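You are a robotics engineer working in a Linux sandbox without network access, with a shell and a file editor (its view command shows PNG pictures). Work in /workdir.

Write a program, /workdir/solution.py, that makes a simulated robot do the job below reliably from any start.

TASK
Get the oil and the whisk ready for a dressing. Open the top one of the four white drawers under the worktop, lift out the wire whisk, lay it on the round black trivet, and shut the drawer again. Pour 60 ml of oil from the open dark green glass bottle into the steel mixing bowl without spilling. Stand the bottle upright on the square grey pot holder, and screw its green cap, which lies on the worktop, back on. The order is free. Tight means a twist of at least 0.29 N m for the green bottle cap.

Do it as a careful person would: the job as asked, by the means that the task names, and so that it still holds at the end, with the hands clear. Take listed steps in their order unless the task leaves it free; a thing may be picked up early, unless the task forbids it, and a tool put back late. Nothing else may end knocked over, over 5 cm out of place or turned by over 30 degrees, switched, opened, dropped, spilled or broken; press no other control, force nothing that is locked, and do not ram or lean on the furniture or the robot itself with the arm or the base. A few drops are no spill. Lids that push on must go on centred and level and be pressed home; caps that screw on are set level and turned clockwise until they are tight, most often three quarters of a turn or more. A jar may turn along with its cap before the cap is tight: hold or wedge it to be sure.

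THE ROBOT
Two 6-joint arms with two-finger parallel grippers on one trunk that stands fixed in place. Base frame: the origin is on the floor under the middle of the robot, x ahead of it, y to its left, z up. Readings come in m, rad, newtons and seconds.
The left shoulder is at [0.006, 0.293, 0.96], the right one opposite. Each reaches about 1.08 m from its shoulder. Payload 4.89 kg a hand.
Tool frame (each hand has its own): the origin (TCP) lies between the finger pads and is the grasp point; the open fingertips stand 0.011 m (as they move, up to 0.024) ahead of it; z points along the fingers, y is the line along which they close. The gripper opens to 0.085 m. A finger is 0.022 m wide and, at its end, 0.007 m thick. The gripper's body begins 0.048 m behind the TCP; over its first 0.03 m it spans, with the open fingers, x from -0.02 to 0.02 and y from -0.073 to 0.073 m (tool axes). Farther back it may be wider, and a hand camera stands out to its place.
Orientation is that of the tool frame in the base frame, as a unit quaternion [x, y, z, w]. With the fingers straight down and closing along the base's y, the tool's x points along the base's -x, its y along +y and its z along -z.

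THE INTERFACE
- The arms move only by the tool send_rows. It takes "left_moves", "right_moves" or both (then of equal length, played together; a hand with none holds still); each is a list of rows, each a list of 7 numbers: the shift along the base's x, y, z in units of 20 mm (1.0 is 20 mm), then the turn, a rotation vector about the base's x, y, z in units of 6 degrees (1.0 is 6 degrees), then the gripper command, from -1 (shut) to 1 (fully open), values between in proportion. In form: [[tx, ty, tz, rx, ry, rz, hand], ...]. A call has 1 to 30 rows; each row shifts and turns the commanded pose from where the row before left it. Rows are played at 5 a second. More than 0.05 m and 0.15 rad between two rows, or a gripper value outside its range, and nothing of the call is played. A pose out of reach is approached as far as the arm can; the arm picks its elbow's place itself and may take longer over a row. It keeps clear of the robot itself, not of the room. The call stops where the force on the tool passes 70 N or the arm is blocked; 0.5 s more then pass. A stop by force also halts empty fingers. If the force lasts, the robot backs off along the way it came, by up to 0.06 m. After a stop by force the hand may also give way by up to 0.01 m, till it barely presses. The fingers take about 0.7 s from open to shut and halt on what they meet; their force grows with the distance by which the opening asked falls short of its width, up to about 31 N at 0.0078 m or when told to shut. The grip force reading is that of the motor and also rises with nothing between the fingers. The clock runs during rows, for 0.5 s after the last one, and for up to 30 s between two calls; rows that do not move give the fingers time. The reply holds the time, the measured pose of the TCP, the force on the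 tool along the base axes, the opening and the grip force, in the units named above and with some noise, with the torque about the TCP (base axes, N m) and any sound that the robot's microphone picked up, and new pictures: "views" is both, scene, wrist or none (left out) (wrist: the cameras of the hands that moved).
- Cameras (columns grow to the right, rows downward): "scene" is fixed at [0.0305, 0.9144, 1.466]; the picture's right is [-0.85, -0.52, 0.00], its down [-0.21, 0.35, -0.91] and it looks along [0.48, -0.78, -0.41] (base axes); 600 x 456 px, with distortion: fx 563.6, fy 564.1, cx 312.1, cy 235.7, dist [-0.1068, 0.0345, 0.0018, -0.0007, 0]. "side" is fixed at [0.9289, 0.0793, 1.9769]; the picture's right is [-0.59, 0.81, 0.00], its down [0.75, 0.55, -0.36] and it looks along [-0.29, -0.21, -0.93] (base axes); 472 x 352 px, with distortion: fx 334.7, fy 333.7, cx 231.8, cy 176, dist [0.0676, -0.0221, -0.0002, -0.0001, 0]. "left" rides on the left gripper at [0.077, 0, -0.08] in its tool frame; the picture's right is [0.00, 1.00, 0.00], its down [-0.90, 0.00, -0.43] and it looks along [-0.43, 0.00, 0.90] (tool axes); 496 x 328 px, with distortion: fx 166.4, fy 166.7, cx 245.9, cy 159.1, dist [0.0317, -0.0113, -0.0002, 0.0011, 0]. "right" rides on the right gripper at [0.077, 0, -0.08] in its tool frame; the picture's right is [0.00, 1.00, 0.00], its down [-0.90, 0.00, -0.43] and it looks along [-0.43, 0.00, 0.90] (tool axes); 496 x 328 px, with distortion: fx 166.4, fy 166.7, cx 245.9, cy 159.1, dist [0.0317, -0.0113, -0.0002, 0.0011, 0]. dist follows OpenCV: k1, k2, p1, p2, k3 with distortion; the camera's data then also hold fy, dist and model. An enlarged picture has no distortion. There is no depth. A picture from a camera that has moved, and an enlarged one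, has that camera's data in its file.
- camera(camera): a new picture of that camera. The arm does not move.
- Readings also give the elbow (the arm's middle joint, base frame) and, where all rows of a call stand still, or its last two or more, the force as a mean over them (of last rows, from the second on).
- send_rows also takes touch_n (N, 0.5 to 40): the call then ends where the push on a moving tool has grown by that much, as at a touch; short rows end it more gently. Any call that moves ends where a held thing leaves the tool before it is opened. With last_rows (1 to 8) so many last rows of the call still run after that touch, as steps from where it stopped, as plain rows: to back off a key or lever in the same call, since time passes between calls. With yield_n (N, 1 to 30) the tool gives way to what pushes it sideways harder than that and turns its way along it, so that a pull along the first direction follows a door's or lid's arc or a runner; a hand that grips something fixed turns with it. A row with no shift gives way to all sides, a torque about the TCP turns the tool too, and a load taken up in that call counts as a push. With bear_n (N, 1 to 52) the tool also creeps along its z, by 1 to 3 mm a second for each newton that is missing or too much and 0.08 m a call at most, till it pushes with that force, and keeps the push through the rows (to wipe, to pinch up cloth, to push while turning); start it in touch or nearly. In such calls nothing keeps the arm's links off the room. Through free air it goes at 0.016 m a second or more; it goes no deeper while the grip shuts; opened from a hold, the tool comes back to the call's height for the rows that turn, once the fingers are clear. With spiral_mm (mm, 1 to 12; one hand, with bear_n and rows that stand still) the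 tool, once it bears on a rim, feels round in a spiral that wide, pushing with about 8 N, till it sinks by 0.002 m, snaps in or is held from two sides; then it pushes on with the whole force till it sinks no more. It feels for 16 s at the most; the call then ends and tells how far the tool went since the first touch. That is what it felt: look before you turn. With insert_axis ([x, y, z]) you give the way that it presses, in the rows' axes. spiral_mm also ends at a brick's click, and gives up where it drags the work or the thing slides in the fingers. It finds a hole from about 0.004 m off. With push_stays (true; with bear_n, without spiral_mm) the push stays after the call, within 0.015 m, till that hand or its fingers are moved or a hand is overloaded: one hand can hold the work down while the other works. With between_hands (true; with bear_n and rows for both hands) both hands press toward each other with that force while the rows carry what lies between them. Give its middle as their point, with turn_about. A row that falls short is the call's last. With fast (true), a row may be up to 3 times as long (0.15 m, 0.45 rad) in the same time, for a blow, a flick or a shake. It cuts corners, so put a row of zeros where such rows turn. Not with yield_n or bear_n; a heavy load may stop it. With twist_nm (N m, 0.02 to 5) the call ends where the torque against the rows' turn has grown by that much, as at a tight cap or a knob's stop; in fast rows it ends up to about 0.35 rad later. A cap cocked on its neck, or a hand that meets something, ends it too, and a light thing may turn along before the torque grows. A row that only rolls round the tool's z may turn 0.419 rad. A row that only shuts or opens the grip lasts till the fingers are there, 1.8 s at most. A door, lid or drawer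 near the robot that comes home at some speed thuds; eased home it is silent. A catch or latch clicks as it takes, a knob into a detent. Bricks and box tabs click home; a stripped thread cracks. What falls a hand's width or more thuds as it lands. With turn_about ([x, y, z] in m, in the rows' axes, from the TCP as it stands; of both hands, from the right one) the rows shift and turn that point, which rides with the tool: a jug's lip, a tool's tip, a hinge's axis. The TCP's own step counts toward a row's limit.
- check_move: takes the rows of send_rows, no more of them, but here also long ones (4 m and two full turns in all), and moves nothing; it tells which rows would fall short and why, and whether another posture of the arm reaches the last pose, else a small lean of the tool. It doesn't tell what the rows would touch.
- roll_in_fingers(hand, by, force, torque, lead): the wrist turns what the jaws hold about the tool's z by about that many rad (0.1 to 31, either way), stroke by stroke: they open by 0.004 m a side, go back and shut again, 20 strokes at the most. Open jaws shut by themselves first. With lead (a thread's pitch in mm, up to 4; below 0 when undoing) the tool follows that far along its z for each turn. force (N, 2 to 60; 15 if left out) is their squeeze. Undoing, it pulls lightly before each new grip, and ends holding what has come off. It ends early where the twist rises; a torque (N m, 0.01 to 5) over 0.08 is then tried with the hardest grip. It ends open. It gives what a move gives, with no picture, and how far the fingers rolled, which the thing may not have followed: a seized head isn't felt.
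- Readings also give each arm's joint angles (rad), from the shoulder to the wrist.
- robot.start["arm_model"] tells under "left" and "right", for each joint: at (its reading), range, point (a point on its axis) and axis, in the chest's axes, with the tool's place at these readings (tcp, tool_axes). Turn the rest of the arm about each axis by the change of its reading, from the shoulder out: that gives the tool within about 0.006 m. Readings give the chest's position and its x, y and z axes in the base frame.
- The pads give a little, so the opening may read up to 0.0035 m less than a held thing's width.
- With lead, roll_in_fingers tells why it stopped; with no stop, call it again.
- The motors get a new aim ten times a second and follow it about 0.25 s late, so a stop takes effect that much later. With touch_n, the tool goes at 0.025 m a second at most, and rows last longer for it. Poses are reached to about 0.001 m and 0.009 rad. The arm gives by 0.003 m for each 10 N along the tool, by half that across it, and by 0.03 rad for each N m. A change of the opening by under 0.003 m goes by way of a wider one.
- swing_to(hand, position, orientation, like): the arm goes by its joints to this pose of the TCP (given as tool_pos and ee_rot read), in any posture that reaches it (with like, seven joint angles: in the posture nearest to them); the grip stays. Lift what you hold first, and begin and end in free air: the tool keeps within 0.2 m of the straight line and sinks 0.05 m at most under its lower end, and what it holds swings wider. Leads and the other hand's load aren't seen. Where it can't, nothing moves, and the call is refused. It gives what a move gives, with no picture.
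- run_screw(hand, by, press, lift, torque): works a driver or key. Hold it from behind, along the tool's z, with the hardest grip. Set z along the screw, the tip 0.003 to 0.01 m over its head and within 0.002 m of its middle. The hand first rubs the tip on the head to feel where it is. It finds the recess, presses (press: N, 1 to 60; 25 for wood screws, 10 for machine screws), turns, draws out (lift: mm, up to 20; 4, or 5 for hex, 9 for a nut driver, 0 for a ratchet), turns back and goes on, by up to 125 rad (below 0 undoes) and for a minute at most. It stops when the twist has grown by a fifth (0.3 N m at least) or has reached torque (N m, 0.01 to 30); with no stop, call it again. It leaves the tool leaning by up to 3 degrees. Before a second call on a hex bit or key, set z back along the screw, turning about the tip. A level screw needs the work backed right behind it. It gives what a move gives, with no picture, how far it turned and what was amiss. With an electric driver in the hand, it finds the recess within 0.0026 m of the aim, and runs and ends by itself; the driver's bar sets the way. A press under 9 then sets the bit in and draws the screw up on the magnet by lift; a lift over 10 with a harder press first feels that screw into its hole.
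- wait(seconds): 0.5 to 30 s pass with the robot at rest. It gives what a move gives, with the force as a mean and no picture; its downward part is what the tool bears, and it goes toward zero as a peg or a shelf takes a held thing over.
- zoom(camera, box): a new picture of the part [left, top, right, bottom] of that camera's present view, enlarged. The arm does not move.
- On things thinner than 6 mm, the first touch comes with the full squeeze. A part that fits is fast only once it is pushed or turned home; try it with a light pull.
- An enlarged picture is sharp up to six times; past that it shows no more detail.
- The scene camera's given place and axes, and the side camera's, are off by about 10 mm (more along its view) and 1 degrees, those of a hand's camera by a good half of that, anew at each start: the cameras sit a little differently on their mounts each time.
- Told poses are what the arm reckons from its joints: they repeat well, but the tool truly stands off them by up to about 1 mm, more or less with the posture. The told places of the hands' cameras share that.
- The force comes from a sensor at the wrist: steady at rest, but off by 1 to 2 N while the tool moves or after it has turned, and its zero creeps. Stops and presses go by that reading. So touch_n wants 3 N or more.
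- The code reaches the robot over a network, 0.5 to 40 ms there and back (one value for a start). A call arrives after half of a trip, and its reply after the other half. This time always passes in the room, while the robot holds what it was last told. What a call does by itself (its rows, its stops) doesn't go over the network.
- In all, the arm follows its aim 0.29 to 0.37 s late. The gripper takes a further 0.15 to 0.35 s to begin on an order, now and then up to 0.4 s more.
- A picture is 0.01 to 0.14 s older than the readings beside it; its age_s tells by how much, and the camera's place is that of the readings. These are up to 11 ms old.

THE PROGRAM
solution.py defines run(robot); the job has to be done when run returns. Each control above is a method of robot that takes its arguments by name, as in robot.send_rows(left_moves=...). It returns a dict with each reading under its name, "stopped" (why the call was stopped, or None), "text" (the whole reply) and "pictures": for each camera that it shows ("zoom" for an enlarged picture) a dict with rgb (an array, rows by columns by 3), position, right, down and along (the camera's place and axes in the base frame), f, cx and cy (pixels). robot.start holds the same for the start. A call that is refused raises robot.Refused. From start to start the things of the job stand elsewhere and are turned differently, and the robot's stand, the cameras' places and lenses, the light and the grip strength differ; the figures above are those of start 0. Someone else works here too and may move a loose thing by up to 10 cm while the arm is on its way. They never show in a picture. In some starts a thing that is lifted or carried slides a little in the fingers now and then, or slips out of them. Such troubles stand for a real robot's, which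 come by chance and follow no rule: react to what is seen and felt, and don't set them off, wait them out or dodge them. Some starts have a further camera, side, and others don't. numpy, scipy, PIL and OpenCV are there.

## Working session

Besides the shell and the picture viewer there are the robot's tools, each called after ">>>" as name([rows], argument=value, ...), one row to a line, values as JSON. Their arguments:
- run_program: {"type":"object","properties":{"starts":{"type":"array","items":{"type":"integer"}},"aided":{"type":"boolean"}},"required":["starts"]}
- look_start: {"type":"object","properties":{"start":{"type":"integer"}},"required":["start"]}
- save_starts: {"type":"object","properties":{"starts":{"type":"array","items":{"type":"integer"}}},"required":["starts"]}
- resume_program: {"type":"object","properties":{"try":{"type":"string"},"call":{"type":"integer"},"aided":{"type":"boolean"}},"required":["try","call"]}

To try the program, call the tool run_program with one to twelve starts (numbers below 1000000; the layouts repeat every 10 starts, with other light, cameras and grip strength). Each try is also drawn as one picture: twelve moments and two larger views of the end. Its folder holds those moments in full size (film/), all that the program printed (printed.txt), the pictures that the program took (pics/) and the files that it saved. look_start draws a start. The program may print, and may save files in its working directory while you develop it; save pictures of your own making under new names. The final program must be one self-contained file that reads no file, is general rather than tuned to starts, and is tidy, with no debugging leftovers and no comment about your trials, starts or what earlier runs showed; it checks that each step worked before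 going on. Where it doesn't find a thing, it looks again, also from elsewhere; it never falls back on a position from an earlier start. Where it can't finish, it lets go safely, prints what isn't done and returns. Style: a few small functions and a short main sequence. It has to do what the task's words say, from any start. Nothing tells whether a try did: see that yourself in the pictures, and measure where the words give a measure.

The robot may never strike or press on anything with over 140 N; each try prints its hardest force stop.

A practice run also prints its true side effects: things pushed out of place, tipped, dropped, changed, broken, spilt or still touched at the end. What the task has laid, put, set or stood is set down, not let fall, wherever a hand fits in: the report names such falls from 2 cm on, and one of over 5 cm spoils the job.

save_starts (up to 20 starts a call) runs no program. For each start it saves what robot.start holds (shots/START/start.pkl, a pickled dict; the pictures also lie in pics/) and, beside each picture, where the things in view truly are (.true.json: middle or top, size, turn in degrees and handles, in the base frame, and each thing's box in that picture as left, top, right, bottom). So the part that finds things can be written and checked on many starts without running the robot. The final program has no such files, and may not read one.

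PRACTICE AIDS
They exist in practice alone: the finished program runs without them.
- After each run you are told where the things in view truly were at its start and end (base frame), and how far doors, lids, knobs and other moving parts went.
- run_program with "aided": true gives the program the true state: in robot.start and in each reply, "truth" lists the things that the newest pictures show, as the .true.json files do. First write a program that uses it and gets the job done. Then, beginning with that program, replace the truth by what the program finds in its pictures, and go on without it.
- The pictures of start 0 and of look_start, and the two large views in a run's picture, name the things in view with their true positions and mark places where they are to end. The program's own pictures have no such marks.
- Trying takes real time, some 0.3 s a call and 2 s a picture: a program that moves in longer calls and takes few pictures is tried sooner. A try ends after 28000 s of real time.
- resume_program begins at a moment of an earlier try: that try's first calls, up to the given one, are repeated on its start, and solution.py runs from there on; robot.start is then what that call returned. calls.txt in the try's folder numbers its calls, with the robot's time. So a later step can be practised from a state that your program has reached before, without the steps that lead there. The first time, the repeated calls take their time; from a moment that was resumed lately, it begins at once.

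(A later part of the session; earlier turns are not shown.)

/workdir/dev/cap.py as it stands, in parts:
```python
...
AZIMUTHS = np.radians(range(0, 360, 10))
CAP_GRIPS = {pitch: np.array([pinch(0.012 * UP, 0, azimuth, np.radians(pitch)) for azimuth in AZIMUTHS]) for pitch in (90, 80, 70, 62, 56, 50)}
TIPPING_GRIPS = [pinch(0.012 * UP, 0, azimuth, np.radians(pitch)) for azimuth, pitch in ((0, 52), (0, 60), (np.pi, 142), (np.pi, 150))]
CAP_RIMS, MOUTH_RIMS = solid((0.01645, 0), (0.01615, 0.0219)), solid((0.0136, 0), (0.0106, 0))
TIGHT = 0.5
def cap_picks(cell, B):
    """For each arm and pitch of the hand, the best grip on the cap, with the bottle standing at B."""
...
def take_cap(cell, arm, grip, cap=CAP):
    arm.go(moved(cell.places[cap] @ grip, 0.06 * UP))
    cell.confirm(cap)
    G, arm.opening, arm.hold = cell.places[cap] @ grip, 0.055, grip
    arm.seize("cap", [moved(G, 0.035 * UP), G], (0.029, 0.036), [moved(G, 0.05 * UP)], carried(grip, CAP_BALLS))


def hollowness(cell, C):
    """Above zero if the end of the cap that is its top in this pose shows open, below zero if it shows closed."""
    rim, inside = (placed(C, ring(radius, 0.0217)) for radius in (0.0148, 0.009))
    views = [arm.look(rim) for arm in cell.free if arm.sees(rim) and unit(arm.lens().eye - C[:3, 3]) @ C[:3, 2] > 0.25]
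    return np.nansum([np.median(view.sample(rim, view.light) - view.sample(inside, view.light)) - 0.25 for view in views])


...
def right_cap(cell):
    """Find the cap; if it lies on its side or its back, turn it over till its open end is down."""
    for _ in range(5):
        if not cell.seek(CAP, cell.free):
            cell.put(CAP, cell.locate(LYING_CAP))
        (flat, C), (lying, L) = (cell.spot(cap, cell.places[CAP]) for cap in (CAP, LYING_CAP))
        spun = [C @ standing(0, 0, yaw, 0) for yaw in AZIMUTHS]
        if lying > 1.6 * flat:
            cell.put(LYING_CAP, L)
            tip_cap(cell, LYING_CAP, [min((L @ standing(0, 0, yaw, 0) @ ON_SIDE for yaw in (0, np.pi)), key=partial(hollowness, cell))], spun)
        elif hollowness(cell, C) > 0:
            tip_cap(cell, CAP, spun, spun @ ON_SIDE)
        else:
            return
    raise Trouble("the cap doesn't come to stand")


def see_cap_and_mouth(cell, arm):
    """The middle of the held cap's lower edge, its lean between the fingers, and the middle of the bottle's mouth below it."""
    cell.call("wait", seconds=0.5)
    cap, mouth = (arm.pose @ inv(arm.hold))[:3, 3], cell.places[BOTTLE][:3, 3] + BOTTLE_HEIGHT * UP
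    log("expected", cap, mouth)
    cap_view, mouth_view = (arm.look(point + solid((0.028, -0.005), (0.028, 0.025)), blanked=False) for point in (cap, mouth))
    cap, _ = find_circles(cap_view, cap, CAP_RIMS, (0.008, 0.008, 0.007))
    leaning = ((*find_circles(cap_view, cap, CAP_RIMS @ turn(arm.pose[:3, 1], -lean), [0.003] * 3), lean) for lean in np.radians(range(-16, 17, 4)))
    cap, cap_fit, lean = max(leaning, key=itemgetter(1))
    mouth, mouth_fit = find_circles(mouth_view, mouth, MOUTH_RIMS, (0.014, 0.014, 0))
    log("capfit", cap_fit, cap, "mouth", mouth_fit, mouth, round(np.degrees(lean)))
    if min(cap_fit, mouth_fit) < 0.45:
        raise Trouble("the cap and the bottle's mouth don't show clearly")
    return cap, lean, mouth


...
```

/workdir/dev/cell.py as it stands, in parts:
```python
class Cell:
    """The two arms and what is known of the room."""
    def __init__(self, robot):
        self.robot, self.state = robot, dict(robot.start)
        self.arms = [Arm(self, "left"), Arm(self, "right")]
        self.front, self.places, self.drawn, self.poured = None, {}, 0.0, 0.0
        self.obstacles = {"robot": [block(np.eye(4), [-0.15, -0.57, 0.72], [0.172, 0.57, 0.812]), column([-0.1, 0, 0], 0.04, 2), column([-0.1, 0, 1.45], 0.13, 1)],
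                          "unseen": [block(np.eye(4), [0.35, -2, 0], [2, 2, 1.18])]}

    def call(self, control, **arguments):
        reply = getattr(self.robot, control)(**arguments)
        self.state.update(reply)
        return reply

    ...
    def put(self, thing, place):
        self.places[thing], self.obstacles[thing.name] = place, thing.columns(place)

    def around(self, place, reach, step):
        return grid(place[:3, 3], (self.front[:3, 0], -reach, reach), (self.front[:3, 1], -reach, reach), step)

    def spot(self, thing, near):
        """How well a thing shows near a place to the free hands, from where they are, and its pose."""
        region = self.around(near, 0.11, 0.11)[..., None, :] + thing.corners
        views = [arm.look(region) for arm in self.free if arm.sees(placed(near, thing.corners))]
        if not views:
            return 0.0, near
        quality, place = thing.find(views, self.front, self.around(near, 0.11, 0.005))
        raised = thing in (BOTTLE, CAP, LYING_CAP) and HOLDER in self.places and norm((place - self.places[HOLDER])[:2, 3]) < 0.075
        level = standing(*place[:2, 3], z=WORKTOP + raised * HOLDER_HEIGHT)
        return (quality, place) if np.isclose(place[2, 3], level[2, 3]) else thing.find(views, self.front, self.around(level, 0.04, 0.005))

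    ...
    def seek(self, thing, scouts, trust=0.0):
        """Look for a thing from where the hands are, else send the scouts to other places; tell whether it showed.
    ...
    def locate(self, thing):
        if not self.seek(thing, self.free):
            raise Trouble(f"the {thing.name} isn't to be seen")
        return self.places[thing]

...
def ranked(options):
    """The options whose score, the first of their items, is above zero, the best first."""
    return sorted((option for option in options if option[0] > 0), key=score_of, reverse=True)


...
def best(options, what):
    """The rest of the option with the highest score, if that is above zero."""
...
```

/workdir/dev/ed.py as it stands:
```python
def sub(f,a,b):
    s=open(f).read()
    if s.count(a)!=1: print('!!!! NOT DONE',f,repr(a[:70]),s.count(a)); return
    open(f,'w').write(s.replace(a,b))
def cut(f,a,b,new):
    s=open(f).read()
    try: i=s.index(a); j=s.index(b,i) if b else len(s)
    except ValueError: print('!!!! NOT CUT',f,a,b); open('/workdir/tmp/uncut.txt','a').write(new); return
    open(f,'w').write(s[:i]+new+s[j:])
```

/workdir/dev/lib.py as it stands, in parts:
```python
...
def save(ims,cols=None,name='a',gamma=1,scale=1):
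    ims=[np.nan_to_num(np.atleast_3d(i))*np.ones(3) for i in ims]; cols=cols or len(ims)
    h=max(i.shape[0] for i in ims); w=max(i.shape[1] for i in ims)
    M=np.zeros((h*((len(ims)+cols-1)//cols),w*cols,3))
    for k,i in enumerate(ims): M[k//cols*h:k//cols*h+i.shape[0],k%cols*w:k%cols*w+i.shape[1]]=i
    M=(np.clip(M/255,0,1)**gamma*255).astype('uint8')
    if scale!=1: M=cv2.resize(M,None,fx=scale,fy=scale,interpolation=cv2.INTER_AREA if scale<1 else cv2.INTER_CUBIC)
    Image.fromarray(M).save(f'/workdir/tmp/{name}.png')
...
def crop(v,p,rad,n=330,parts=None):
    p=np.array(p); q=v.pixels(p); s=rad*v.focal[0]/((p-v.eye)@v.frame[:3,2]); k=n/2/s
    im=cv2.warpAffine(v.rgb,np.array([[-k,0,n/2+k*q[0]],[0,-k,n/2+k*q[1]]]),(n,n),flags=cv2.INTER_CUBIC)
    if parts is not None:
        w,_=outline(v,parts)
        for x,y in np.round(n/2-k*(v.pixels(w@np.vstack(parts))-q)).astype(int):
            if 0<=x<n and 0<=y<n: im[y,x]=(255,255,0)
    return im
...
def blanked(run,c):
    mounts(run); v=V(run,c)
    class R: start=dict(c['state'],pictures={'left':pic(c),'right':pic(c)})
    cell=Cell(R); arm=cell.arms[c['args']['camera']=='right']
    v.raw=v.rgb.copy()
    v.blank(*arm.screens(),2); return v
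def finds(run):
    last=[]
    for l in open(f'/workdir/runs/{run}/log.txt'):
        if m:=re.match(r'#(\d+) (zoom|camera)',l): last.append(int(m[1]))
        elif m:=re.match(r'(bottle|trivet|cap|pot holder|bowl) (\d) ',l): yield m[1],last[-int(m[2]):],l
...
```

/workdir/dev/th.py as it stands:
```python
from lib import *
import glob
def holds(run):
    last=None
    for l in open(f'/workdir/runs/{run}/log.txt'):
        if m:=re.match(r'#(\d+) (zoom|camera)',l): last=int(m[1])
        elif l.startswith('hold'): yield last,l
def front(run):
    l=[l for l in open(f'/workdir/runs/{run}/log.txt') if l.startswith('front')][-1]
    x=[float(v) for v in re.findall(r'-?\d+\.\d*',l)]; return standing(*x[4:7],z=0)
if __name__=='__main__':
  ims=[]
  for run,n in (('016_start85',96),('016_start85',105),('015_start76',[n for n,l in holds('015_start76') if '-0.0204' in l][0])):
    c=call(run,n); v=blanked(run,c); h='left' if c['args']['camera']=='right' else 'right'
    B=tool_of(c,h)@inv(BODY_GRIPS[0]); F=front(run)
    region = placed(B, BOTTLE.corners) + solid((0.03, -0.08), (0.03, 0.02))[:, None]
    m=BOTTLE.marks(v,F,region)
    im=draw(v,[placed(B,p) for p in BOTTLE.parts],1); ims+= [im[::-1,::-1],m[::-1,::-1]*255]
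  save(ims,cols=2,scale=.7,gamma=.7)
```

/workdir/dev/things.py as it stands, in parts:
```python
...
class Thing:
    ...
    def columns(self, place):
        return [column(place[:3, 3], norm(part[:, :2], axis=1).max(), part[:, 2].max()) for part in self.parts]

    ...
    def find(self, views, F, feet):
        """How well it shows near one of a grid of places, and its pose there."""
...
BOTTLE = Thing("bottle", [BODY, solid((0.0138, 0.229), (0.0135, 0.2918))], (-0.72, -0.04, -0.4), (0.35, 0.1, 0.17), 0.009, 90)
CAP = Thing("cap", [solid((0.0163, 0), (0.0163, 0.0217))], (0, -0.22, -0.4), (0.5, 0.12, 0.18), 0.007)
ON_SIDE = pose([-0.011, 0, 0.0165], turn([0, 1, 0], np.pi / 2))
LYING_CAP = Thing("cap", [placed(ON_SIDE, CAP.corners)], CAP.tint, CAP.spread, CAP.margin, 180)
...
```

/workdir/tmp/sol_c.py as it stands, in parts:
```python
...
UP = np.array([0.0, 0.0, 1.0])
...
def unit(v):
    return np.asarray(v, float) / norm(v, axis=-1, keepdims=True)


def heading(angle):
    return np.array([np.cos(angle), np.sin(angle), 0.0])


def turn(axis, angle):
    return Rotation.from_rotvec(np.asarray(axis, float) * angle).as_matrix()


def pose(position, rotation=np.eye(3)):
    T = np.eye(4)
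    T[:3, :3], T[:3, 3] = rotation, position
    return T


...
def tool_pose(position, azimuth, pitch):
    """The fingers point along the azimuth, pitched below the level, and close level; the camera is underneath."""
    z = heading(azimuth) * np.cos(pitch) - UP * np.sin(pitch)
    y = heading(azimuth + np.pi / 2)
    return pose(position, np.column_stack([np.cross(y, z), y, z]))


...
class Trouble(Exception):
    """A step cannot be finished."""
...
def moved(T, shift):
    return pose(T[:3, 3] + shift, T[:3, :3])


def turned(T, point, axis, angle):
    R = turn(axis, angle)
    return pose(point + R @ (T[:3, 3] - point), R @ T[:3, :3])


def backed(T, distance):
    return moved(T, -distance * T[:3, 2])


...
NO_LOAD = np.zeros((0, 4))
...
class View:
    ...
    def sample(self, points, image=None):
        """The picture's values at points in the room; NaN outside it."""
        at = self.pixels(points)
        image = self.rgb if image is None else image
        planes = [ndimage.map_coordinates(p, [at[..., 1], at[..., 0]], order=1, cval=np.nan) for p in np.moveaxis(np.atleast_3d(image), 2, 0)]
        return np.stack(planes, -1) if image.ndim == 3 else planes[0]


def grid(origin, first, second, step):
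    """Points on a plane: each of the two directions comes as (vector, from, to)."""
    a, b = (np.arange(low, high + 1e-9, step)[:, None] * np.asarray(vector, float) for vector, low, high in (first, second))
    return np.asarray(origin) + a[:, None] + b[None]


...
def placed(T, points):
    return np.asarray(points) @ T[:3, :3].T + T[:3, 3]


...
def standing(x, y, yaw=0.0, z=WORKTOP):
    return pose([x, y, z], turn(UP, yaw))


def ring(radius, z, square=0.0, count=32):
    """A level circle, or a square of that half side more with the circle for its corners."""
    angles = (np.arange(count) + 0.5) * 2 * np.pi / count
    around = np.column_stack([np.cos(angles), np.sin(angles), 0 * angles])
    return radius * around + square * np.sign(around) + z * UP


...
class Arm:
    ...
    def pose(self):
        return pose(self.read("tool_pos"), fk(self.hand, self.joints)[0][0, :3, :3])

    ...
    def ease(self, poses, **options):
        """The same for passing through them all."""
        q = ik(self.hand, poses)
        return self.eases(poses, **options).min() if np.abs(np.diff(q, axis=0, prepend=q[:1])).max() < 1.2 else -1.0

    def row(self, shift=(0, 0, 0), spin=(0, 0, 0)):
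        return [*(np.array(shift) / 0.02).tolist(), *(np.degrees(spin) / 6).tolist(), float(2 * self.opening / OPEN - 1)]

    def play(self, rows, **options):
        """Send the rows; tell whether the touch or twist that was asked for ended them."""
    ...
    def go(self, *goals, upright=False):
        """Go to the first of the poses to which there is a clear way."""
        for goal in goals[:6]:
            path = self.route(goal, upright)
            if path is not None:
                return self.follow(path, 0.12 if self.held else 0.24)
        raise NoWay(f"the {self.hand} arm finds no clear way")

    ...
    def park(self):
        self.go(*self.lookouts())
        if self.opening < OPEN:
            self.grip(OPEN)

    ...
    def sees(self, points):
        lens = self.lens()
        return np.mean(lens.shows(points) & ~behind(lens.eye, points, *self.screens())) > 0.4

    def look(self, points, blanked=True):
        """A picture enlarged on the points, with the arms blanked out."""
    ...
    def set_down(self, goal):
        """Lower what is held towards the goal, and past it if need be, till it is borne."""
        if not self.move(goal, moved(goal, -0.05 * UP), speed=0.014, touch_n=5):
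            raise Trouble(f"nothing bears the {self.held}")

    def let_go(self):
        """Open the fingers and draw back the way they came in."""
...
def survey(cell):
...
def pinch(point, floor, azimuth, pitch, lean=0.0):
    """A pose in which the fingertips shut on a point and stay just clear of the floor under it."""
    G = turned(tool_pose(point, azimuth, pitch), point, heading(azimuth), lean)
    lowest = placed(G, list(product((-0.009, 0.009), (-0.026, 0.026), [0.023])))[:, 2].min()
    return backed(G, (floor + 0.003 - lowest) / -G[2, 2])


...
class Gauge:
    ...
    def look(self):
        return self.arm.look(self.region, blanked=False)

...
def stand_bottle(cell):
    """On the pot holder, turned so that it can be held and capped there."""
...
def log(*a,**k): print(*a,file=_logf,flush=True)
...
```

>>> run_program(starts=[0,2,3,7,8,9], aided=true)

```text
start 0: the program ran to its end; ended at 97 s after 96 calls; force stops 0; side effects: olive oil/cap was dropped, not set down; picture: runs/020_start0/film.png
truly, at the start (base frame, m): top worktop drawer middle [0.828, -0.329, 0.746], slid to 0.0 (shut 0.0, open 0.475); trivet middle [0.66, -0.381, 0.879], turned -46.0 degrees; olive oil bottle middle [0.932, 0.04, 1.016], turned 148.0 degrees; steel mixing bowl middle [1.065, -0.307, 0.922], turned -49.0 degrees; pot holder middle [0.814, -0.15, 0.876], turned -142.0 degrees
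truly, at the end (base frame, m): top worktop drawer middle [0.828, -0.329, 0.746], slid to 0.0 (shut 0.0, open 0.475); trivet middle [0.66, -0.381, 0.879], turned -46.0 degrees; olive oil bottle middle [0.932, 0.04, 1.016], turned 148.0 degrees; steel mixing bowl middle [1.065, -0.307, 0.922], turned -49.0 degrees; pot holder middle [0.814, -0.15, 0.876], turned -142.0 degrees
truly, parts that move: top worktop drawer slides from 0 (shut) to 475 (open) mm: 0 at the start, 0 to 0 on the way, 0 at the end; second worktop drawer slides from 0 (shut) to 475 (open) mm: 0 at the start, 0 to 0 on the way, 0 at the end
1 no arm can turn the cap over

start 2: the program crashed; ended at 28 s after 45 calls; force stops 0; side effects: olive oil/cap on the floor; olive oil/cap was dropped, not set down; picture: runs/020_start2/film.png
truly, at the start (base frame, m): top worktop drawer middle [0.918, -0.247, 0.746], slid to 0.0 (shut 0.0, open 0.475); trivet middle [0.799, -0.339, 0.879], turned 3.0 degrees; olive oil bottle middle [0.881, 0.206, 1.016], turned 70.0 degrees; steel mixing bowl middle [1.02, -0.05, 0.922], turned -90.0 degrees; pot holder middle [0.8, -0.13, 0.876], turned -90.0 degrees
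truly, at the end (base frame, m): top worktop drawer middle [0.918, -0.247, 0.746], slid to 0.0 (shut 0.0, open 0.475); trivet middle [0.799, -0.339, 0.879], turned 3.0 degrees; olive oil bottle middle [0.881, 0.206, 1.016], turned 70.0 degrees; steel mixing bowl middle [1.02, -0.05, 0.922], turned -90.0 degrees; pot holder middle [0.8, -0.13, 0.876], turned -90.0 degrees; oven glove middle [1.087, 0.241, 0.884], turned -99.0 degrees; tomato slice middle [1.073, -0.296, 0.887], turned -171.0 degrees
truly, parts that move: top worktop drawer slides from 0 (shut) to 475 (open) mm: 0 at the start, 0 to 0 on the way, 0 at the end; second worktop drawer slides from 0 (shut) to 475 (open) mm: 0 at the start, 0 to 0 on the way, 0 at the end
Traceback (most recent call last):
  File "solution.py", line 1492, in run
    arm.play([arm.row(0.008 * d + 0.005 * UP)] * 7)
    ~~~~~~~~^^^^^^^^^^^^^^^^^^^^^^^^^^^^^^^^^^^^^^^
  File "solution.py", line 610, in play
    raise Trouble(f"the {self.hand} arm fell short: {reply['stopped'] or 'out of reach'}")
<run_path>.Trouble: the right arm fell short: out of reach

start 3: the program ran to its end; ended at 121 s after 124 calls; force stops 0; side effects: olive oil/cap was dropped, not set down; picture: runs/020_start3/film.png
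truly, at the start (base frame, m): top worktop drawer middle [0.93, 0.156, 0.746], slid to 0.0 (shut 0.0, open 0.475); trivet middle [0.927, -0.042, 0.879], turned 50.0 degrees; olive oil bottle middle [0.478, 0.332, 1.016], turned -53.0 degrees; steel mixing bowl middle [0.969, 0.4, 0.922], turned -46.0 degrees; pot holder middle [0.734, 0.12, 0.876], turned 45.0 degrees
truly, at the end (base frame, m): top worktop drawer middle [0.93, 0.156, 0.746], slid to 0.0 (shut 0.0, open 0.475); trivet middle [0.927, -0.042, 0.879], turned 50.0 degrees; olive oil bottle middle [0.478, 0.332, 1.016], turned -53.0 degrees; steel mixing bowl middle [0.969, 0.4, 0.922], turned -46.0 degrees; pot holder middle [0.734, 0.12, 0.876], turned 45.0 degrees
truly, parts that move: top worktop drawer slides from 0 (shut) to 475 (open) mm: 0 at the start, 0 to 0 on the way, 0 at the end; second worktop drawer slides from 0 (shut) to 475 (open) mm: 0 at the start, 0 to 0 on the way, 0 at the end; right base cupboard door turns from 0 (shut) to 108 (open) degrees: 0 at the start, 0 to 0 on the way, 0 at the end; kitchen scale tare button slides from 0 (shut) to 2 (open) mm: -0 at the start, -0 to -0 on the way, -0 at the end
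2 no arm can turn the cap over

start 7: the program ran to its end; ended at 54 s after 75 calls; force stops 0; side effects: olive oil/cap was dropped, not set down; picture: runs/020_start7/film.png
truly, at the start (base frame, m): top worktop drawer middle [0.965, 0.262, 0.746], slid to 0.0 (shut 0.0, open 0.475); trivet middle [0.989, 0.03, 0.879], turned -130.0 degrees; olive oil bottle middle [0.725, 0.399, 1.016], turned 171.0 degrees; steel mixing bowl middle [0.898, 0.474, 0.922], turned -45.0 degrees; pot holder middle [0.842, 0.194, 0.876], turned -23.0 degrees
truly, at the end (base frame, m): top worktop drawer middle [0.965, 0.262, 0.746], slid to 0.0 (shut 0.0, open 0.475); trivet middle [0.989, 0.03, 0.879], turned -130.0 degrees; olive oil bottle middle [0.725, 0.399, 1.016], turned 171.0 degrees; steel mixing bowl middle [0.898, 0.474, 0.922], turned -45.0 degrees; pot holder middle [0.842, 0.194, 0.876], turned -23.0 degrees
truly, parts that move: top worktop drawer slides from 0 (shut) to 475 (open) mm: 0 at the start, 0 to 0 on the way, 0 at the end; second worktop drawer slides from 0 (shut) to 475 (open) mm: 0 at the start, 0 to 0 on the way, 0 at the end
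1 no arm can turn the cap over

start 8: the program crashed; ended at 45 s after 64 calls; force stops 0; side effects: olive oil/cap is still touched; picture: runs/020_start8/film.png
truly, at the start (base frame, m): top worktop drawer middle [0.758, -0.258, 0.746], slid to 0.0 (shut 0.0, open 0.475); trivet middle [0.579, -0.231, 0.879], turned 162.0 degrees; olive oil bottle middle [0.957, 0.04, 1.016], turned 70.0 degrees; steel mixing bowl middle [0.969, -0.24, 0.922], turned 122.0 degrees; pot holder middle [0.756, -0.092, 0.876], turned -135.0 degrees
truly, at the end (base frame, m): top worktop drawer middle [0.758, -0.258, 0.746], slid to 0.0 (shut 0.0, open 0.475); trivet middle [0.579, -0.231, 0.879], turned 162.0 degrees; olive oil bottle middle [0.957, 0.04, 1.016], turned 70.0 degrees; steel mixing bowl middle [0.969, -0.24, 0.922], turned 122.0 degrees; pot holder middle [0.756, -0.092, 0.876], turned -135.0 degrees; green bottle cap middle [0.858, 0.066, 0.887], turned 176.0 degrees; oven glove middle [1.222, -0.032, 0.884], turned -144.0 degrees; second worktop drawer middle [0.758, -0.258, 0.61], slid to 0.0 (shut 0.0, open 0.475); right base cupboard door middle [0.955, 0.221, 0.491], turned to 0.0 degrees (shut 0.0, open 108.0)
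truly, parts that move: top worktop drawer slides from 0 (shut) to 475 (open) mm: 0 at the start, 0 to 0 on the way, 0 at the end; second worktop drawer slides from 0 (shut) to 475 (open) mm: 0 at the start, 0 to 0 on the way, 0 at the end; right base cupboard door turns from 0 (shut) to 108 (open) degrees: 0 at the start, 0 to 0 on the way, 0 at the end
Traceback (most recent call last):
  File "solution.py", line 1487, in run
    take_cap(cell, arm, grip)
    ~~~~~~~~^^^^^^^^^^^^^^^^^
  File "solution.py", line 1334, in take_cap
    arm.seize("cap", [moved(G, 0.035 * UP), G], (0.029, 0.036), [moved(G, 0.05 * UP)], carried(grip, CAP_BALLS))
    ~~~~~~~~~^^^^^^^^^^^^^^^^^^^^^^^^^^^^^^^^^^^^^^^^^^^^^^^^^^^^^^^^^^^^^^^^^^^^^^^^^^^^^^^^^^^^^^^^^^^^^^^^^^^
  File "solution.py", line 716, in seize
    raise Trouble(f"the {self.hand} hand missed the {name}")
<run_path>.Trouble: the left hand missed the cap

start 9: the program ran to its end; ended at 153 s after 140 calls; force stops 0; side effects: olive oil/cap on the floor; picture: runs/020_start9/film.png
truly, at the start (base frame, m): top worktop drawer middle [0.824, 0.404, 0.746], slid to 0.0 (shut 0.0, open 0.475); trivet middle [0.853, 0.168, 0.879], turned 60.0 degrees; olive oil bottle middle [0.478, 0.695, 1.016], turned -110.0 degrees; steel mixing bowl middle [0.868, 0.702, 0.922], turned -141.0 degrees; pot holder middle [0.641, 0.409, 0.876], turned -43.0 degrees
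truly, at the end (base frame, m): top worktop drawer middle [0.824, 0.404, 0.746], slid to 0.0 (shut 0.0, open 0.475); trivet middle [0.853, 0.168, 0.879], turned 60.0 degrees; olive oil bottle middle [0.478, 0.695, 1.016], turned -110.0 degrees; steel mixing bowl middle [0.868, 0.702, 0.922], turned -141.0 degrees; pot holder middle [0.641, 0.409, 0.876], turned -43.0 degrees
truly, parts that move: top worktop drawer slides from 0 (shut) to 475 (open) mm: 0 at the start, 0 to 0 on the way, 0 at the end; second worktop drawer slides from 0 (shut) to 475 (open) mm: 0 at the start, 0 to 0 on the way, 0 at the end
0 the cap isn't to be seen
```

```bash
cd /workdir/dev; ./mk; cat > t.py <<'E'
from th import *
ims=[]
for s in (0,3,7,8):
    run=f'020_start{s}'; F=front(run); k=0
    print(s,end=': ')
    last=[]
    for l in open(f'/workdir/runs/{run}/log.txt'):
        if m:=re.match(r'#(\d+) (zoom|camera)',l): last.append(int(m[1]))
        elif l.startswith('cap '):
            x=[float(v) for v in re.findall(r'-?\d+\.\d*',l)]; ns=last[-int(l[4]):]
            print(round(x[0]*x[1],2),end=' ')
        elif l.startswith(('plan','DROP','TROUBLE')):
            print(placed(inv(F),[*x[2:4],.87])[:2].round(2),l.strip().replace('plan turn the cap over','T'),end=' | ')
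            if l.startswith('plan'):
                for n in (ns*2)[:2]: ims.append(crop(blanked(run,call(run,n)),[*x[2:4],.882],.06,140))
    if s==8:
        for n in (ns*2)[:2]: ims.append(crop(blanked(run,call(run,n)),[*x[2:4],.882],.06,140))
    print()
save(ims,cols=8,gamma=.7)
E
cp t.py tcap.py; python3 t.py
```

```text
0: 0.44 0.53 [0.08 0.25] DROP | 0.47 0.58 0.28 0.54 [0.08 0.25] DROP | 0.45 0.4 0.2 [0.09 0.26] T 0.0171 ['right'] | 0.3 0.14 0.18 0.18 0.42 [0.09 0.26] T -1.003 ['left'] | [0.09 0.26] TROUBLE no arm can turn the cap over | 
3: 0.55 0.39 [0.08 0.25] DROP | 0.66 0.66 0.39 0.57 [0.09 0.27] DROP | 0.64 0.6 0.39 0.37 [0.09 0.26] DROP | 0.2 0.24 0.25 0.16 [0.1  0.33] T 0.0171 ['left'] | 0.24 0.24 0.21 0.17 0.2 0.39 [0.1  0.33] T -0.0107 ['right'] | [0.1  0.33] TROUBLE no arm can turn the cap over | 
7: 0.68 0.34 [0.08 0.26] DROP | 0.65 0.68 0.38 0.46 [0.08 0.24] DROP | 0.0 0.3 0.26 0.22 [0.23 0.17] T -0.0177 ['left'] | [0.23 0.17] TROUBLE no arm can turn the cap over | 
8: 0.44 0.38 [0.08 0.26] DROP | 0.21 0.2 0.2 0.3 0.25 
```

View /workdir/tmp/a.png

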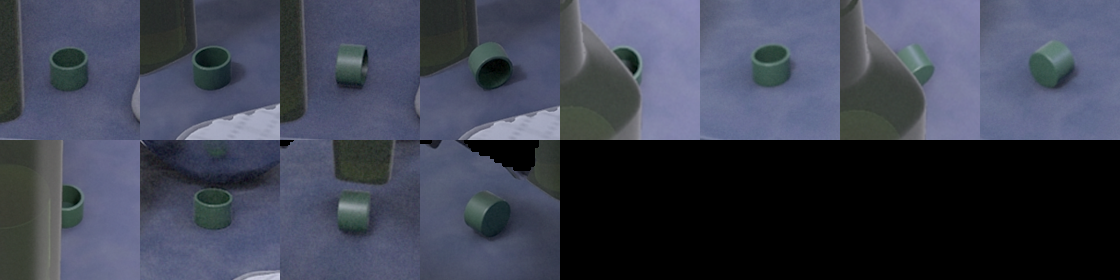

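```bash
cd /workdir/dev; cat > t.py <<'E'
from th import *
jobs=[(f'019_start{s}',-1) for s in (0,3,4,6)]+[(f'020_start{s}',k) for s,k in ((0,-1),(3,-1),(7,-1),(8,-1),(8,-2))]+[('012_start47',k) for k in (-8,-4,-1)]+[(d.split('/')[-2],k) for d in sorted(glob.glob('/workdir/runs/01[4568]*/log.txt')) for k in (2,)]
for run,k in jobs[int(sys.argv[1])::2]:
    F=front(run)
    L=[(ns,l) for name,ns,l in finds(run) if name=='cap' and float(l.split()[2])>0.2]
    if k>=len(L): continue
    ns,l=L[k]; x=[float(v) for v in re.findall(r'-?\d+\.\d*',l)]
    vs=[blanked(run,call(run,n)) for n in ns]; feet=grid([*x[2:4],.87],(F[:3,0],-.02,.02),(F[:3,1],-.02,.02),.005)
    print(run.replace('_start','_'),*[np.round([t.find([v],F,feet)[0] for t in (CAP,LYING_CAP)],2) for v in vs])
E
python3 t.py 0 > ../tmp/h0.txt & python3 t.py 1 > ../tmp/h1.txt; wait; sort ../tmp/h0.txt ../tmp/h1.txt | sed 's/  */ /g; s/0\././g' | paste - - - - 
```

```text
012_47 [.17 .33] [.2 .38]	012_47 [.2 .3] [.17 .42]	012_47 [.26 .46] [.2 .4]	014_44 [.83 .59] [.69 .44]
014_45 [.79 .58] [.66 .53]	014_50 [.67 .53] [.37 .38]	014_51 [.68 .59] [.68 .5 ]	014_53 [.67 .48] [.71 .56]
014_56 [.62 .44] [.67 .57]	014_57 [.82 .66] [.67 .41]	014_58 [.66 .55] [.47 .29]	014_62 [.56 .59] [.71 .65]
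014_64 [.91 .59] [.68 .37]	014_65 [.8 .63] [.69 .57]	014_69 [.92 .6 ] [.66 .45]	015_70 [.68 .51] [.45 .35]
015_71 [.71 .74] [.7 .51]	015_72 [.59 .58] [.65 .61]	015_73 [.64 .51] [.72 .57]	015_74 [.89 .71] [.7 .43]
015_75 [.78 .59] [.69 .57]	015_76 [.67 .5 ] [.7 .58]	015_77 [.84 .66] [.69 .45]	015_78 [.7 .58] [.33 .3 ]
015_79 [.91 .6 ] [.66 .44]	016_71 [.69 .71] [.7 .54]	016_80 [.63 .51] [.37 .35]	016_81 [.62 .66] [.71 .53]
016_82 [.57 .54] [.69 .66]	016_83 [.6 .5] [.71 .58]	016_84 [.82 .56] [.69 .51]	016_85 [.7 .56]
016_86 [.61 .56] [.69 .56]	016_87 [.76 .72] [.68 .41]	016_88 [.71 .57] [.3 .2]	016_89 [.92 .62] [.68 .45]
016_92 [.63 .56] [.69 .64]	018_100 [.68 .53] [.46 .41]	018_101 [.64 .6 ] [.69 .5 ]	018_102 [.58 .55] [.67 .6 ]
018_103 [.67 .47] [.72 .58]	018_104 [.85 .67] [.68 .46]	018_105 [.81 .56] [.69 .56]	018_106 [.7 .5] [.67 .55]
018_107 [.79 .74] [.69 .44]	018_108 [.67 .56] [.28 .32]	018_109 [.93 .66] [.65 .47]	018_115 [.78 .53] [.72 .56]
018_119 [.89 .69] [.66 .45]	019_0 [.16 .22] [.22 .26]	019_3 [.33 .36] [.46 .4 ]	019_4 [.33 .42] [.44 .42]
019_6 [.23 .28] [.43 .41]	020_0 [.32 .55] [.35 .56]	020_3 [.18 .32] [.29 .48]	020_7 [.16 .16] [.58 .55]
020_8 [.28 .57] [.25 .49]	020_8 [.33 .53] [.27 .52]		
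```

```bash
cd /workdir/dev; python3 - <<'E'
from ed import *
sub('cell.py','''    def spot(self, thing, near):
        """How well a thing shows near a place to the free hands, from where they are, and its pose."""
        region = self.around(near, 0.11, 0.11)[..., None, :] + thing.corners
        views = [arm.look(region) for arm in self.free if arm.sees(placed(near, thing.corners))]
''','''    def views(self, thing, near):
        """Pictures of the surroundings of a thing's place, by the free hands that see it from where they are."""
        region = self.around(near, 0.11, 0.11)[..., None, :] + thing.corners
        return [arm.look(region) for arm in self.free if arm.sees(placed(near, thing.corners))]

    def spot(self, thing, near):
        """How well a thing shows near a place, and its pose."""
        views = self.views(thing, near)
''')
sub('cap.py','''TIPPING_GRIPS = [pinch(0.012 * UP, 0, azimuth, np.radians(pitch)) for azimuth, pitch in ((0, 52), (0, 60), (np.pi, 142), (np.pi, 150))]
''','''TURNING_GRIPS = [backed(tool_pose(0.011 * UP, azimuth, pitch), 0.02) for azimuth in (0, np.pi) for pitch in AZIMUTHS]
ON_BACK = pose(0.022 * UP, turn([0, 1, 0], np.pi))
''')
cut('cap.py','def hollowness','def see_cap_and_mouth','''def hollowness(views, C):
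    """Above zero if the end of the cap that is its top in this pose shows open, below zero if it shows closed."""
    rim, inside = (placed(C, ring(radius, 0.0217)) for radius in (0.0148, 0.009))
    facing = [view for view in views if unit(view.eye - C[:3, 3]) @ C[:3, 2] > 0.25]
    return np.nansum([np.median(view.sample(rim, view.light) - view.sample(inside, view.light)) - 0.25 for view in facing])


def turn_cap_over(cell, cap, lies):
    """Take the cap, which lies as any of these poses say, and stand it; or else lay it on its side so that a second grip can."""
    place, holds, spins = cell.places[cap], list(product(cell.arms, TURNING_GRIPS)), np.array([standing(0, 0, yaw, 0) for yaw in AZIMUTHS])
    eases = lambda poses: np.min([[arm.eases(moved(place, z * UP) @ poses @ grip, ignore=["cap", "pot holder"], opening=0.055) for arm, grip in holds] for z in (0, 0.06)], 0)
    stood, laid = eases(spins), eases(spins @ ON_SIDE)
    onward = np.minimum(laid, stood.max(1, keepdims=True)).max(0)
    now = eases(spins @ lies if cap is CAP else lies[None])
    scores = (np.minimum(now.max(1, keepdims=True), np.hstack([stood, np.minimum(laid, onward)])) - 0.006) * np.repeat([1, 0.2], len(spins))
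    k, end = np.unravel_index(scores.argmax(), scores.shape)
    arm, grip = best([(scores[k, end], *holds[k])], "turn the cap over")
    take_cap(cell, arm, spins[now[k].argmax()] @ lies @ grip, cap)
    goal = place @ np.vstack([spins, spins @ ON_SIDE])[end] @ grip
    arm.go(moved(goal, 0.04 * UP))
    arm.set_down(goal)
    arm.let_go()
    arm.park()


def right_cap(cell):
    """Find the cap; if it lies on its side or its back, turn it over till its open end is down."""
    for _ in range(5):
        C = cell.places[CAP] if cell.seek(CAP, cell.free) else cell.locate(LYING_CAP)
        views = cell.views(CAP, C)
        flat, lying = (sum(cap.find([view], cell.front, cell.around(C, 0.02, 0.005))[0] for view in views) for cap in (CAP, LYING_CAP))
        log("lie", round(flat, 2), round(lying, 2), round(hollowness(views, C), 2))
        if lying > 1.4 * flat:
            cell.put(LYING_CAP, C)
            place = cell.locate(LYING_CAP)
            turn_cap_over(cell, LYING_CAP, min(ON_SIDE, ON_SIDE @ ON_BACK, key=lambda lie: hollowness(views, place @ lie)))
        elif hollowness(views, C) > 0:
            turn_cap_over(cell, CAP, ON_BACK)
        else:
            return
    raise Trouble("the cap doesn't come to stand")


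''')
sub('cap.py','''            cell.put(LYING_CAP, C)
            place = cell.locate(LYING_CAP)
''','''            _, place = cell.spot(LYING_CAP, C)
            cell.put(LYING_CAP, place)
''')
sub('cap.py','''        C = cell.places[CAP] if cell.seek(CAP, cell.free) else cell.locate(LYING_CAP)
''','''        if not cell.seek(CAP, cell.free):
            cell.put(CAP, cell.locate(LYING_CAP))
        C = cell.places[CAP]
''')
E
cat > e9.py <<'E'


def run(robot):
    cell = Cell(robot)
    survey(cell)
    stand_bottle(cell)
    rng = np.random.default_rng()
    try:
      for k in range(4):
        _, arm, pitch, grip = ranked(cap_picks(cell, cell.places[BOTTLE]))[0]
        take_cap(cell, arm, grip)
        h = rng.uniform(0.05, 0.1)
        for _ in range(300):
            G = moved(arm.origin[0], h * UP); G = turned(G, G[:3, 3], heading(rng.uniform(0, 7)), rng.uniform(1.2, 2.0))
            if arm.ease([G]) > 0.02: break
        arm.go(G)
        arm.opening, arm.held, arm.load, arm.origin, arm.way_out = 0.06, None, NO_LOAD, [], []
        arm.play([arm.row()] * 7)
        arm.park()
        log("DROP")
        right_cap(cell)
        print(k, "ok")
    except Trouble as t:
        print(k, t); log("TROUBLE", t)
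E
./mk e9
```

```text
(no output)
```

>>> run_program(starts=[0,2,3,7,8,9], aided=true)

```text
start 0: the program ran to its end; ended at 207 s after 169 calls; force stops 0; side effects: olive oil/cap on the floor; picture: runs/021_start0/film.png
truly, at the start (base frame, m): top worktop drawer middle [0.828, -0.329, 0.746], slid to 0.0 (shut 0.0, open 0.475); trivet middle [0.66, -0.381, 0.879], turned -46.0 degrees; olive oil bottle middle [0.932, 0.04, 1.016], turned 148.0 degrees; steel mixing bowl middle [1.065, -0.307, 0.922], turned -49.0 degrees; pot holder middle [0.814, -0.15, 0.876], turned -142.0 degrees
truly, at the end (base frame, m): top worktop drawer middle [0.828, -0.329, 0.746], slid to 0.0 (shut 0.0, open 0.475); trivet middle [0.66, -0.381, 0.879], turned -46.0 degrees; olive oil bottle middle [0.806, -0.137, 1.026], turned 91.0 degrees; steel mixing bowl middle [1.065, -0.307, 0.922], turned -49.0 degrees; pot holder middle [0.814, -0.15, 0.876], turned -142.0 degrees
truly, parts that move: top worktop drawer slides from 0 (shut) to 475 (open) mm: 0 at the start, 0 to 0 on the way, 0 at the end; second worktop drawer slides from 0 (shut) to 475 (open) mm: 0 at the start, 0 to 0 on the way, 0 at the end
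0 the cap isn't to be seen

start 2: the program ran to its end; ended at 92 s after 101 calls; force stops 0; side effects: none; picture: runs/021_start2/film.png
truly, at the start (base frame, m): top worktop drawer middle [0.918, -0.247, 0.746], slid to 0.0 (shut 0.0, open 0.475); trivet middle [0.799, -0.339, 0.879], turned 3.0 degrees; olive oil bottle middle [0.881, 0.206, 1.016], turned 70.0 degrees; steel mixing bowl middle [1.02, -0.05, 0.922], turned -90.0 degrees; pot holder middle [0.8, -0.13, 0.876], turned -90.0 degrees
truly, at the end (base frame, m): top worktop drawer middle [0.918, -0.247, 0.746], slid to 0.0 (shut 0.0, open 0.475); trivet middle [0.799, -0.339, 0.879], turned 3.0 degrees; olive oil bottle middle [0.785, -0.127, 1.026], turned 90.0 degrees; steel mixing bowl middle [1.02, -0.05, 0.922], turned -90.0 degrees; pot holder middle [0.8, -0.13, 0.876], turned -90.0 degrees
truly, parts that move: top worktop drawer slides from 0 (shut) to 475 (open) mm: 0 at the start, 0 to 0 on the way, 0 at the end; kitchen scale tare button slides from 0 (shut) to 2 (open) mm: -0 at the start, -0 to -0 on the way, -0 at the end; second worktop drawer slides from 0 (shut) to 475 (open) mm: 0 at the start, 0 to 0 on the way, 0 at the end
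0 no arm can turn the cap over

start 3: the program ran to its end; ended at 329 s after 269 calls; force stops 0; side effects: olive oil/cap on the floor; picture: runs/021_start3/film.png
truly, at the start (base frame, m): top worktop drawer middle [0.93, 0.156, 0.746], slid to 0.0 (shut 0.0, open 0.475); trivet middle [0.927, -0.042, 0.879], turned 50.0 degrees; olive oil bottle middle [0.478, 0.332, 1.016], turned -53.0 degrees; steel mixing bowl middle [0.969, 0.4, 0.922], turned -46.0 degrees; pot holder middle [0.734, 0.12, 0.876], turned 45.0 degrees
truly, at the end (base frame, m): top worktop drawer middle [0.93, 0.156, 0.746], slid to 0.0 (shut 0.0, open 0.475); trivet middle [0.927, -0.042, 0.879], turned 50.0 degrees; olive oil bottle middle [0.741, 0.112, 1.026], turned -92.0 degrees; steel mixing bowl middle [0.969, 0.4, 0.922], turned -46.0 degrees; pot holder middle [0.734, 0.12, 0.876], turned 45.0 degrees
truly, parts that move: top worktop drawer slides from 0 (shut) to 475 (open) mm: 0 at the start, 0 to 0 on the way, 0 at the end; second worktop drawer slides from 0 (shut) to 475 (open) mm: 0 at the start, 0 to 0 on the way, 0 at the end
0 ok
1 the cap isn't to be seen

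start 7: the program ran to its end; ended at 140 s after 114 calls; force stops 0; side effects: none; picture: runs/021_start7/film.png
truly, at the start (base frame, m): top worktop drawer middle [0.965, 0.262, 0.746], slid to 0.0 (shut 0.0, open 0.475); trivet middle [0.989, 0.03, 0.879], turned -130.0 degrees; olive oil bottle middle [0.725, 0.399, 1.016], turned 171.0 degrees; steel mixing bowl middle [0.898, 0.474, 0.922], turned -45.0 degrees; pot holder middle [0.842, 0.194, 0.876], turned -23.0 degrees
truly, at the end (base frame, m): top worktop drawer middle [0.965, 0.262, 0.746], slid to 0.0 (shut 0.0, open 0.475); trivet middle [0.989, 0.03, 0.879], turned -130.0 degrees; olive oil bottle middle [0.834, 0.179, 1.026], turned 110.0 degrees; steel mixing bowl middle [0.898, 0.474, 0.922], turned -45.0 degrees; pot holder middle [0.842, 0.194, 0.876], turned -23.0 degrees
truly, parts that move: top worktop drawer slides from 0 (shut) to 475 (open) mm: 0 at the start, 0 to 0 on the way, 0 at the end; kitchen scale tare button slides from 0 (shut) to 2 (open) mm: -0 at the start, -0 to -0 on the way, -0 at the end; second worktop drawer slides from 0 (shut) to 475 (open) mm: 0 at the start, 0 to 0 on the way, 0 at the end
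0 ok
1 no arm can turn the cap over

start 8: the program ran to its end; ended at 216 s after 189 calls; force stops 0; side effects: olive oil/cap on the floor; picture: runs/021_start8/film.png
truly, at the start (base frame, m): top worktop drawer middle [0.758, -0.258, 0.746], slid to 0.0 (shut 0.0, open 0.475); trivet middle [0.579, -0.231, 0.879], turned 162.0 degrees; olive oil bottle middle [0.957, 0.04, 1.016], turned 70.0 degrees; steel mixing bowl middle [0.969, -0.24, 0.922], turned 122.0 degrees; pot holder middle [0.756, -0.092, 0.876], turned -135.0 degrees
truly, at the end (base frame, m): top worktop drawer middle [0.758, -0.258, 0.746], slid to 0.0 (shut 0.0, open 0.475); trivet middle [0.579, -0.231, 0.879], turned 162.0 degrees; olive oil bottle middle [0.744, -0.084, 1.026], turned 2.0 degrees; steel mixing bowl middle [0.969, -0.24, 0.922], turned 122.0 degrees; pot holder middle [0.756, -0.092, 0.876], turned -135.0 degrees
truly, parts that move: top worktop drawer slides from 0 (shut) to 475 (open) mm: 0 at the start, 0 to 0 on the way, 0 at the end; second worktop drawer slides from 0 (shut) to 475 (open) mm: 0 at the start, 0 to 0 on the way, 0 at the end; oven temperature dial turns from 0 (shut) to 280 (open) degrees: 0 at the start, 0 to 0 on the way, 0 at the end
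0 the cap isn't to be seen

start 9: the program ran to its end; ended at 219 s after 170 calls; force stops 0; side effects: olive oil/cap on the floor; picture: runs/021_start9/film.png
truly, at the start (base frame, m): top worktop drawer middle [0.824, 0.404, 0.746], slid to 0.0 (shut 0.0, open 0.475); trivet middle [0.853, 0.168, 0.879], turned 60.0 degrees; olive oil bottle middle [0.478, 0.695, 1.016], turned -110.0 degrees; steel mixing bowl middle [0.868, 0.702, 0.922], turned -141.0 degrees; pot holder middle [0.641, 0.409, 0.876], turned -43.0 degrees
truly, at the end (base frame, m): top worktop drawer middle [0.824, 0.404, 0.746], slid to 0.0 (shut 0.0, open 0.475); trivet middle [0.853, 0.168, 0.879], turned 60.0 degrees; olive oil bottle middle [0.629, 0.403, 1.026], turned 179.0 degrees; steel mixing bowl middle [0.868, 0.702, 0.922], turned -141.0 degrees; pot holder middle [0.641, 0.409, 0.876], turned -43.0 degrees
truly, parts that move: top worktop drawer slides from 0 (shut) to 475 (open) mm: 0 at the start, 0 to 0 on the way, 0 at the end; kitchen scale tare button slides from 0 (shut) to 2 (open) mm: -0 at the start, -0 to -0 on the way, -0 at the end; second worktop drawer slides from 0 (shut) to 475 (open) mm: 0 at the start, 0 to 0 on the way, 0 at the end
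0 the cap isn't to be seen
```

```bash
cd /workdir/dev; ./mk; cat > t.py <<'E'
from th import *
ims=[]
for s in sys.argv[2:]:
    run=f'{sys.argv[1]}_start{s}'; F=front(run); k=0
    print(s,end=': ')
    last=[]
    for l in open(f'/workdir/runs/{run}/log.txt'):
        if m:=re.match(r'#(\d+) (zoom|camera)',l): last.append(int(m[1]))
        elif l.startswith('cap '):
            x=[float(v) for v in re.findall(r'-?\d+\.\d*',l)]; ns=last[-2:]
        elif l.startswith(('plan turn','DROP','TROUBLE','lie')):
            print(l.strip().replace('plan turn the cap over','T'),end=' | ')
            if l.startswith('lie'):
                print(ns[0],placed(inv(F),[*x[2:4],.87])[:2].round(2),end=' ')
                for n in (ns*2)[:2]: ims.append(crop(blanked(run,call(run,n)),[*x[2:4],.882],.06,110))
    print()
save(ims,cols=10,gamma=.7)
E
cp t.py tcap.py; python3 t.py 021 0 2 3 7 8 9
```

```text
0: DROP | TROUBLE the cap isn't to be seen | 
2: DROP | lie 0.3 0.48 -0.54 | 98 [0.26 0.12] T -0.007 ['right'] | TROUBLE no arm can turn the cap over | 
3: DROP | lie 0.8 0.73 1.34 | 79 [0.1  0.26] T 0.003 ['right'] | lie 0.53 0.95 -0.68 | 101 [0.11 0.26] T 0.015 ['left'] | lie 1.42 1.11 -0.49 | 120 [0.1  0.26] DROP | TROUBLE the cap isn't to be seen | 
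7: DROP | lie 0.71 1.29 -0.77 | 73 [0.11 0.17] T 0.0147 ['right'] | lie 1.28 0.99 -0.47 | 92 [0.1  0.17] DROP | lie 0.82 1.51 -0.77 | 111 [0.29 0.4 ] T -0.0036 ['left'] | TROUBLE no arm can turn the cap over | 
8: DROP | TROUBLE the cap isn't to be seen | 
9: DROP | TROUBLE the cap isn't to be seen | 
```

View /workdir/tmp/a.png

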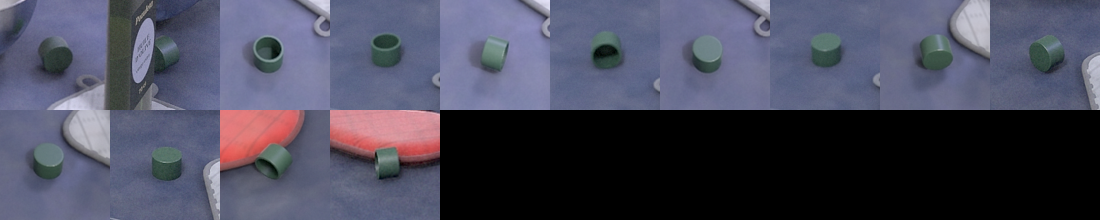

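```bash
cd /workdir/dev; python3 - <<'E'
from ed import *
sub('cell.py','''        self.places[thing], self.obstacles[thing.name] = place, thing.columns(place)
''','''        self.places[thing], self.obstacles[thing.name] = place, thing.columns(place)
        self.first_places.setdefault(thing, place)
''')
sub('cell.py','self.front, self.places, self.drawn, self.poured = None, {}, 0.0, 0.0','self.front, self.places, self.first_places, self.drawn, self.poured = None, {}, {}, 0.0, 0.0')
sub('cap.py','''ON_BACK =''','''SPINS = np.array([standing(0, 0, yaw, 0) for yaw in AZIMUTHS])
ON_BACK =''')
cut('cap.py','def turn_cap_over','def right_cap','''def turn_cap_over(cell, cap, lies):
    """Take the cap, which lies as any of these poses say, and stand it where it first was; or else lay it there so that a second grip can."""
    holds, ends = list(product(cell.arms, TURNING_GRIPS)), cell.first_places[CAP] @ np.vstack([SPINS, SPINS @ ON_SIDE])
    eases = lambda poses: np.min([[arm.eases(pose(z * UP) @ poses @ grip, ignore=["cap", "pot holder", "clutter"], opening=0.055) for arm, grip in holds] for z in (0, 0.06)], 0) - 0.006
    taken, (stood, laid) = eases(cell.places[cap] @ lies), np.hsplit(eases(ends), 2)
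    onward = np.minimum(laid, stood.max(1, keepdims=True)).max(0)
    scores = np.minimum(taken.max(1, keepdims=True), np.hstack([stood, np.minimum(laid, onward)])) * np.repeat([1, 0.2], len(SPINS))
    arm, grip, lie, end = best(((row.max(), *hold, lies[first.argmax()], ends[row.argmax()]) for row, hold, first in zip(scores, holds, taken)), "turn the cap over")
    take_cap(cell, arm, lie @ grip, cap)
    arm.go(moved(end @ grip, 0.04 * UP))
    arm.set_down(end @ grip)
    arm.let_go()
    cell.put(CAP, cell.first_places[CAP])
    arm.park()


''')
sub('cap.py','turn_cap_over(cell, LYING_CAP, min(ON_SIDE, ON_SIDE @ ON_BACK, key=lambda lie: hollowness(views, place @ lie)))','turn_cap_over(cell, LYING_CAP, [min(ON_SIDE, ON_SIDE @ ON_BACK, key=lambda lie: hollowness(views, place @ lie))])')
sub('cap.py','turn_cap_over(cell, CAP, ON_BACK)','turn_cap_over(cell, CAP, SPINS @ ON_BACK)')
sub('e9.py','''        h = rng.uniform(0.05, 0.1)
        for _ in range(300):
            G = moved(arm.origin[0], h * UP); G = turned(G, G[:3, 3], heading(rng.uniform(0, 7)), rng.uniform(1.2, 2.0))''','''        h = rng.uniform(0.12, 0.22)
        for _ in range(300):
            G = moved(arm.origin[0], h * UP + 0.03 * cell.front[:3, 0]); G = turned(G, G[:3, 3], heading(rng.uniform(0, 7)), rng.uniform(0.1, 0.4))''')
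E
./mk e9
```

```text
(no output)
```

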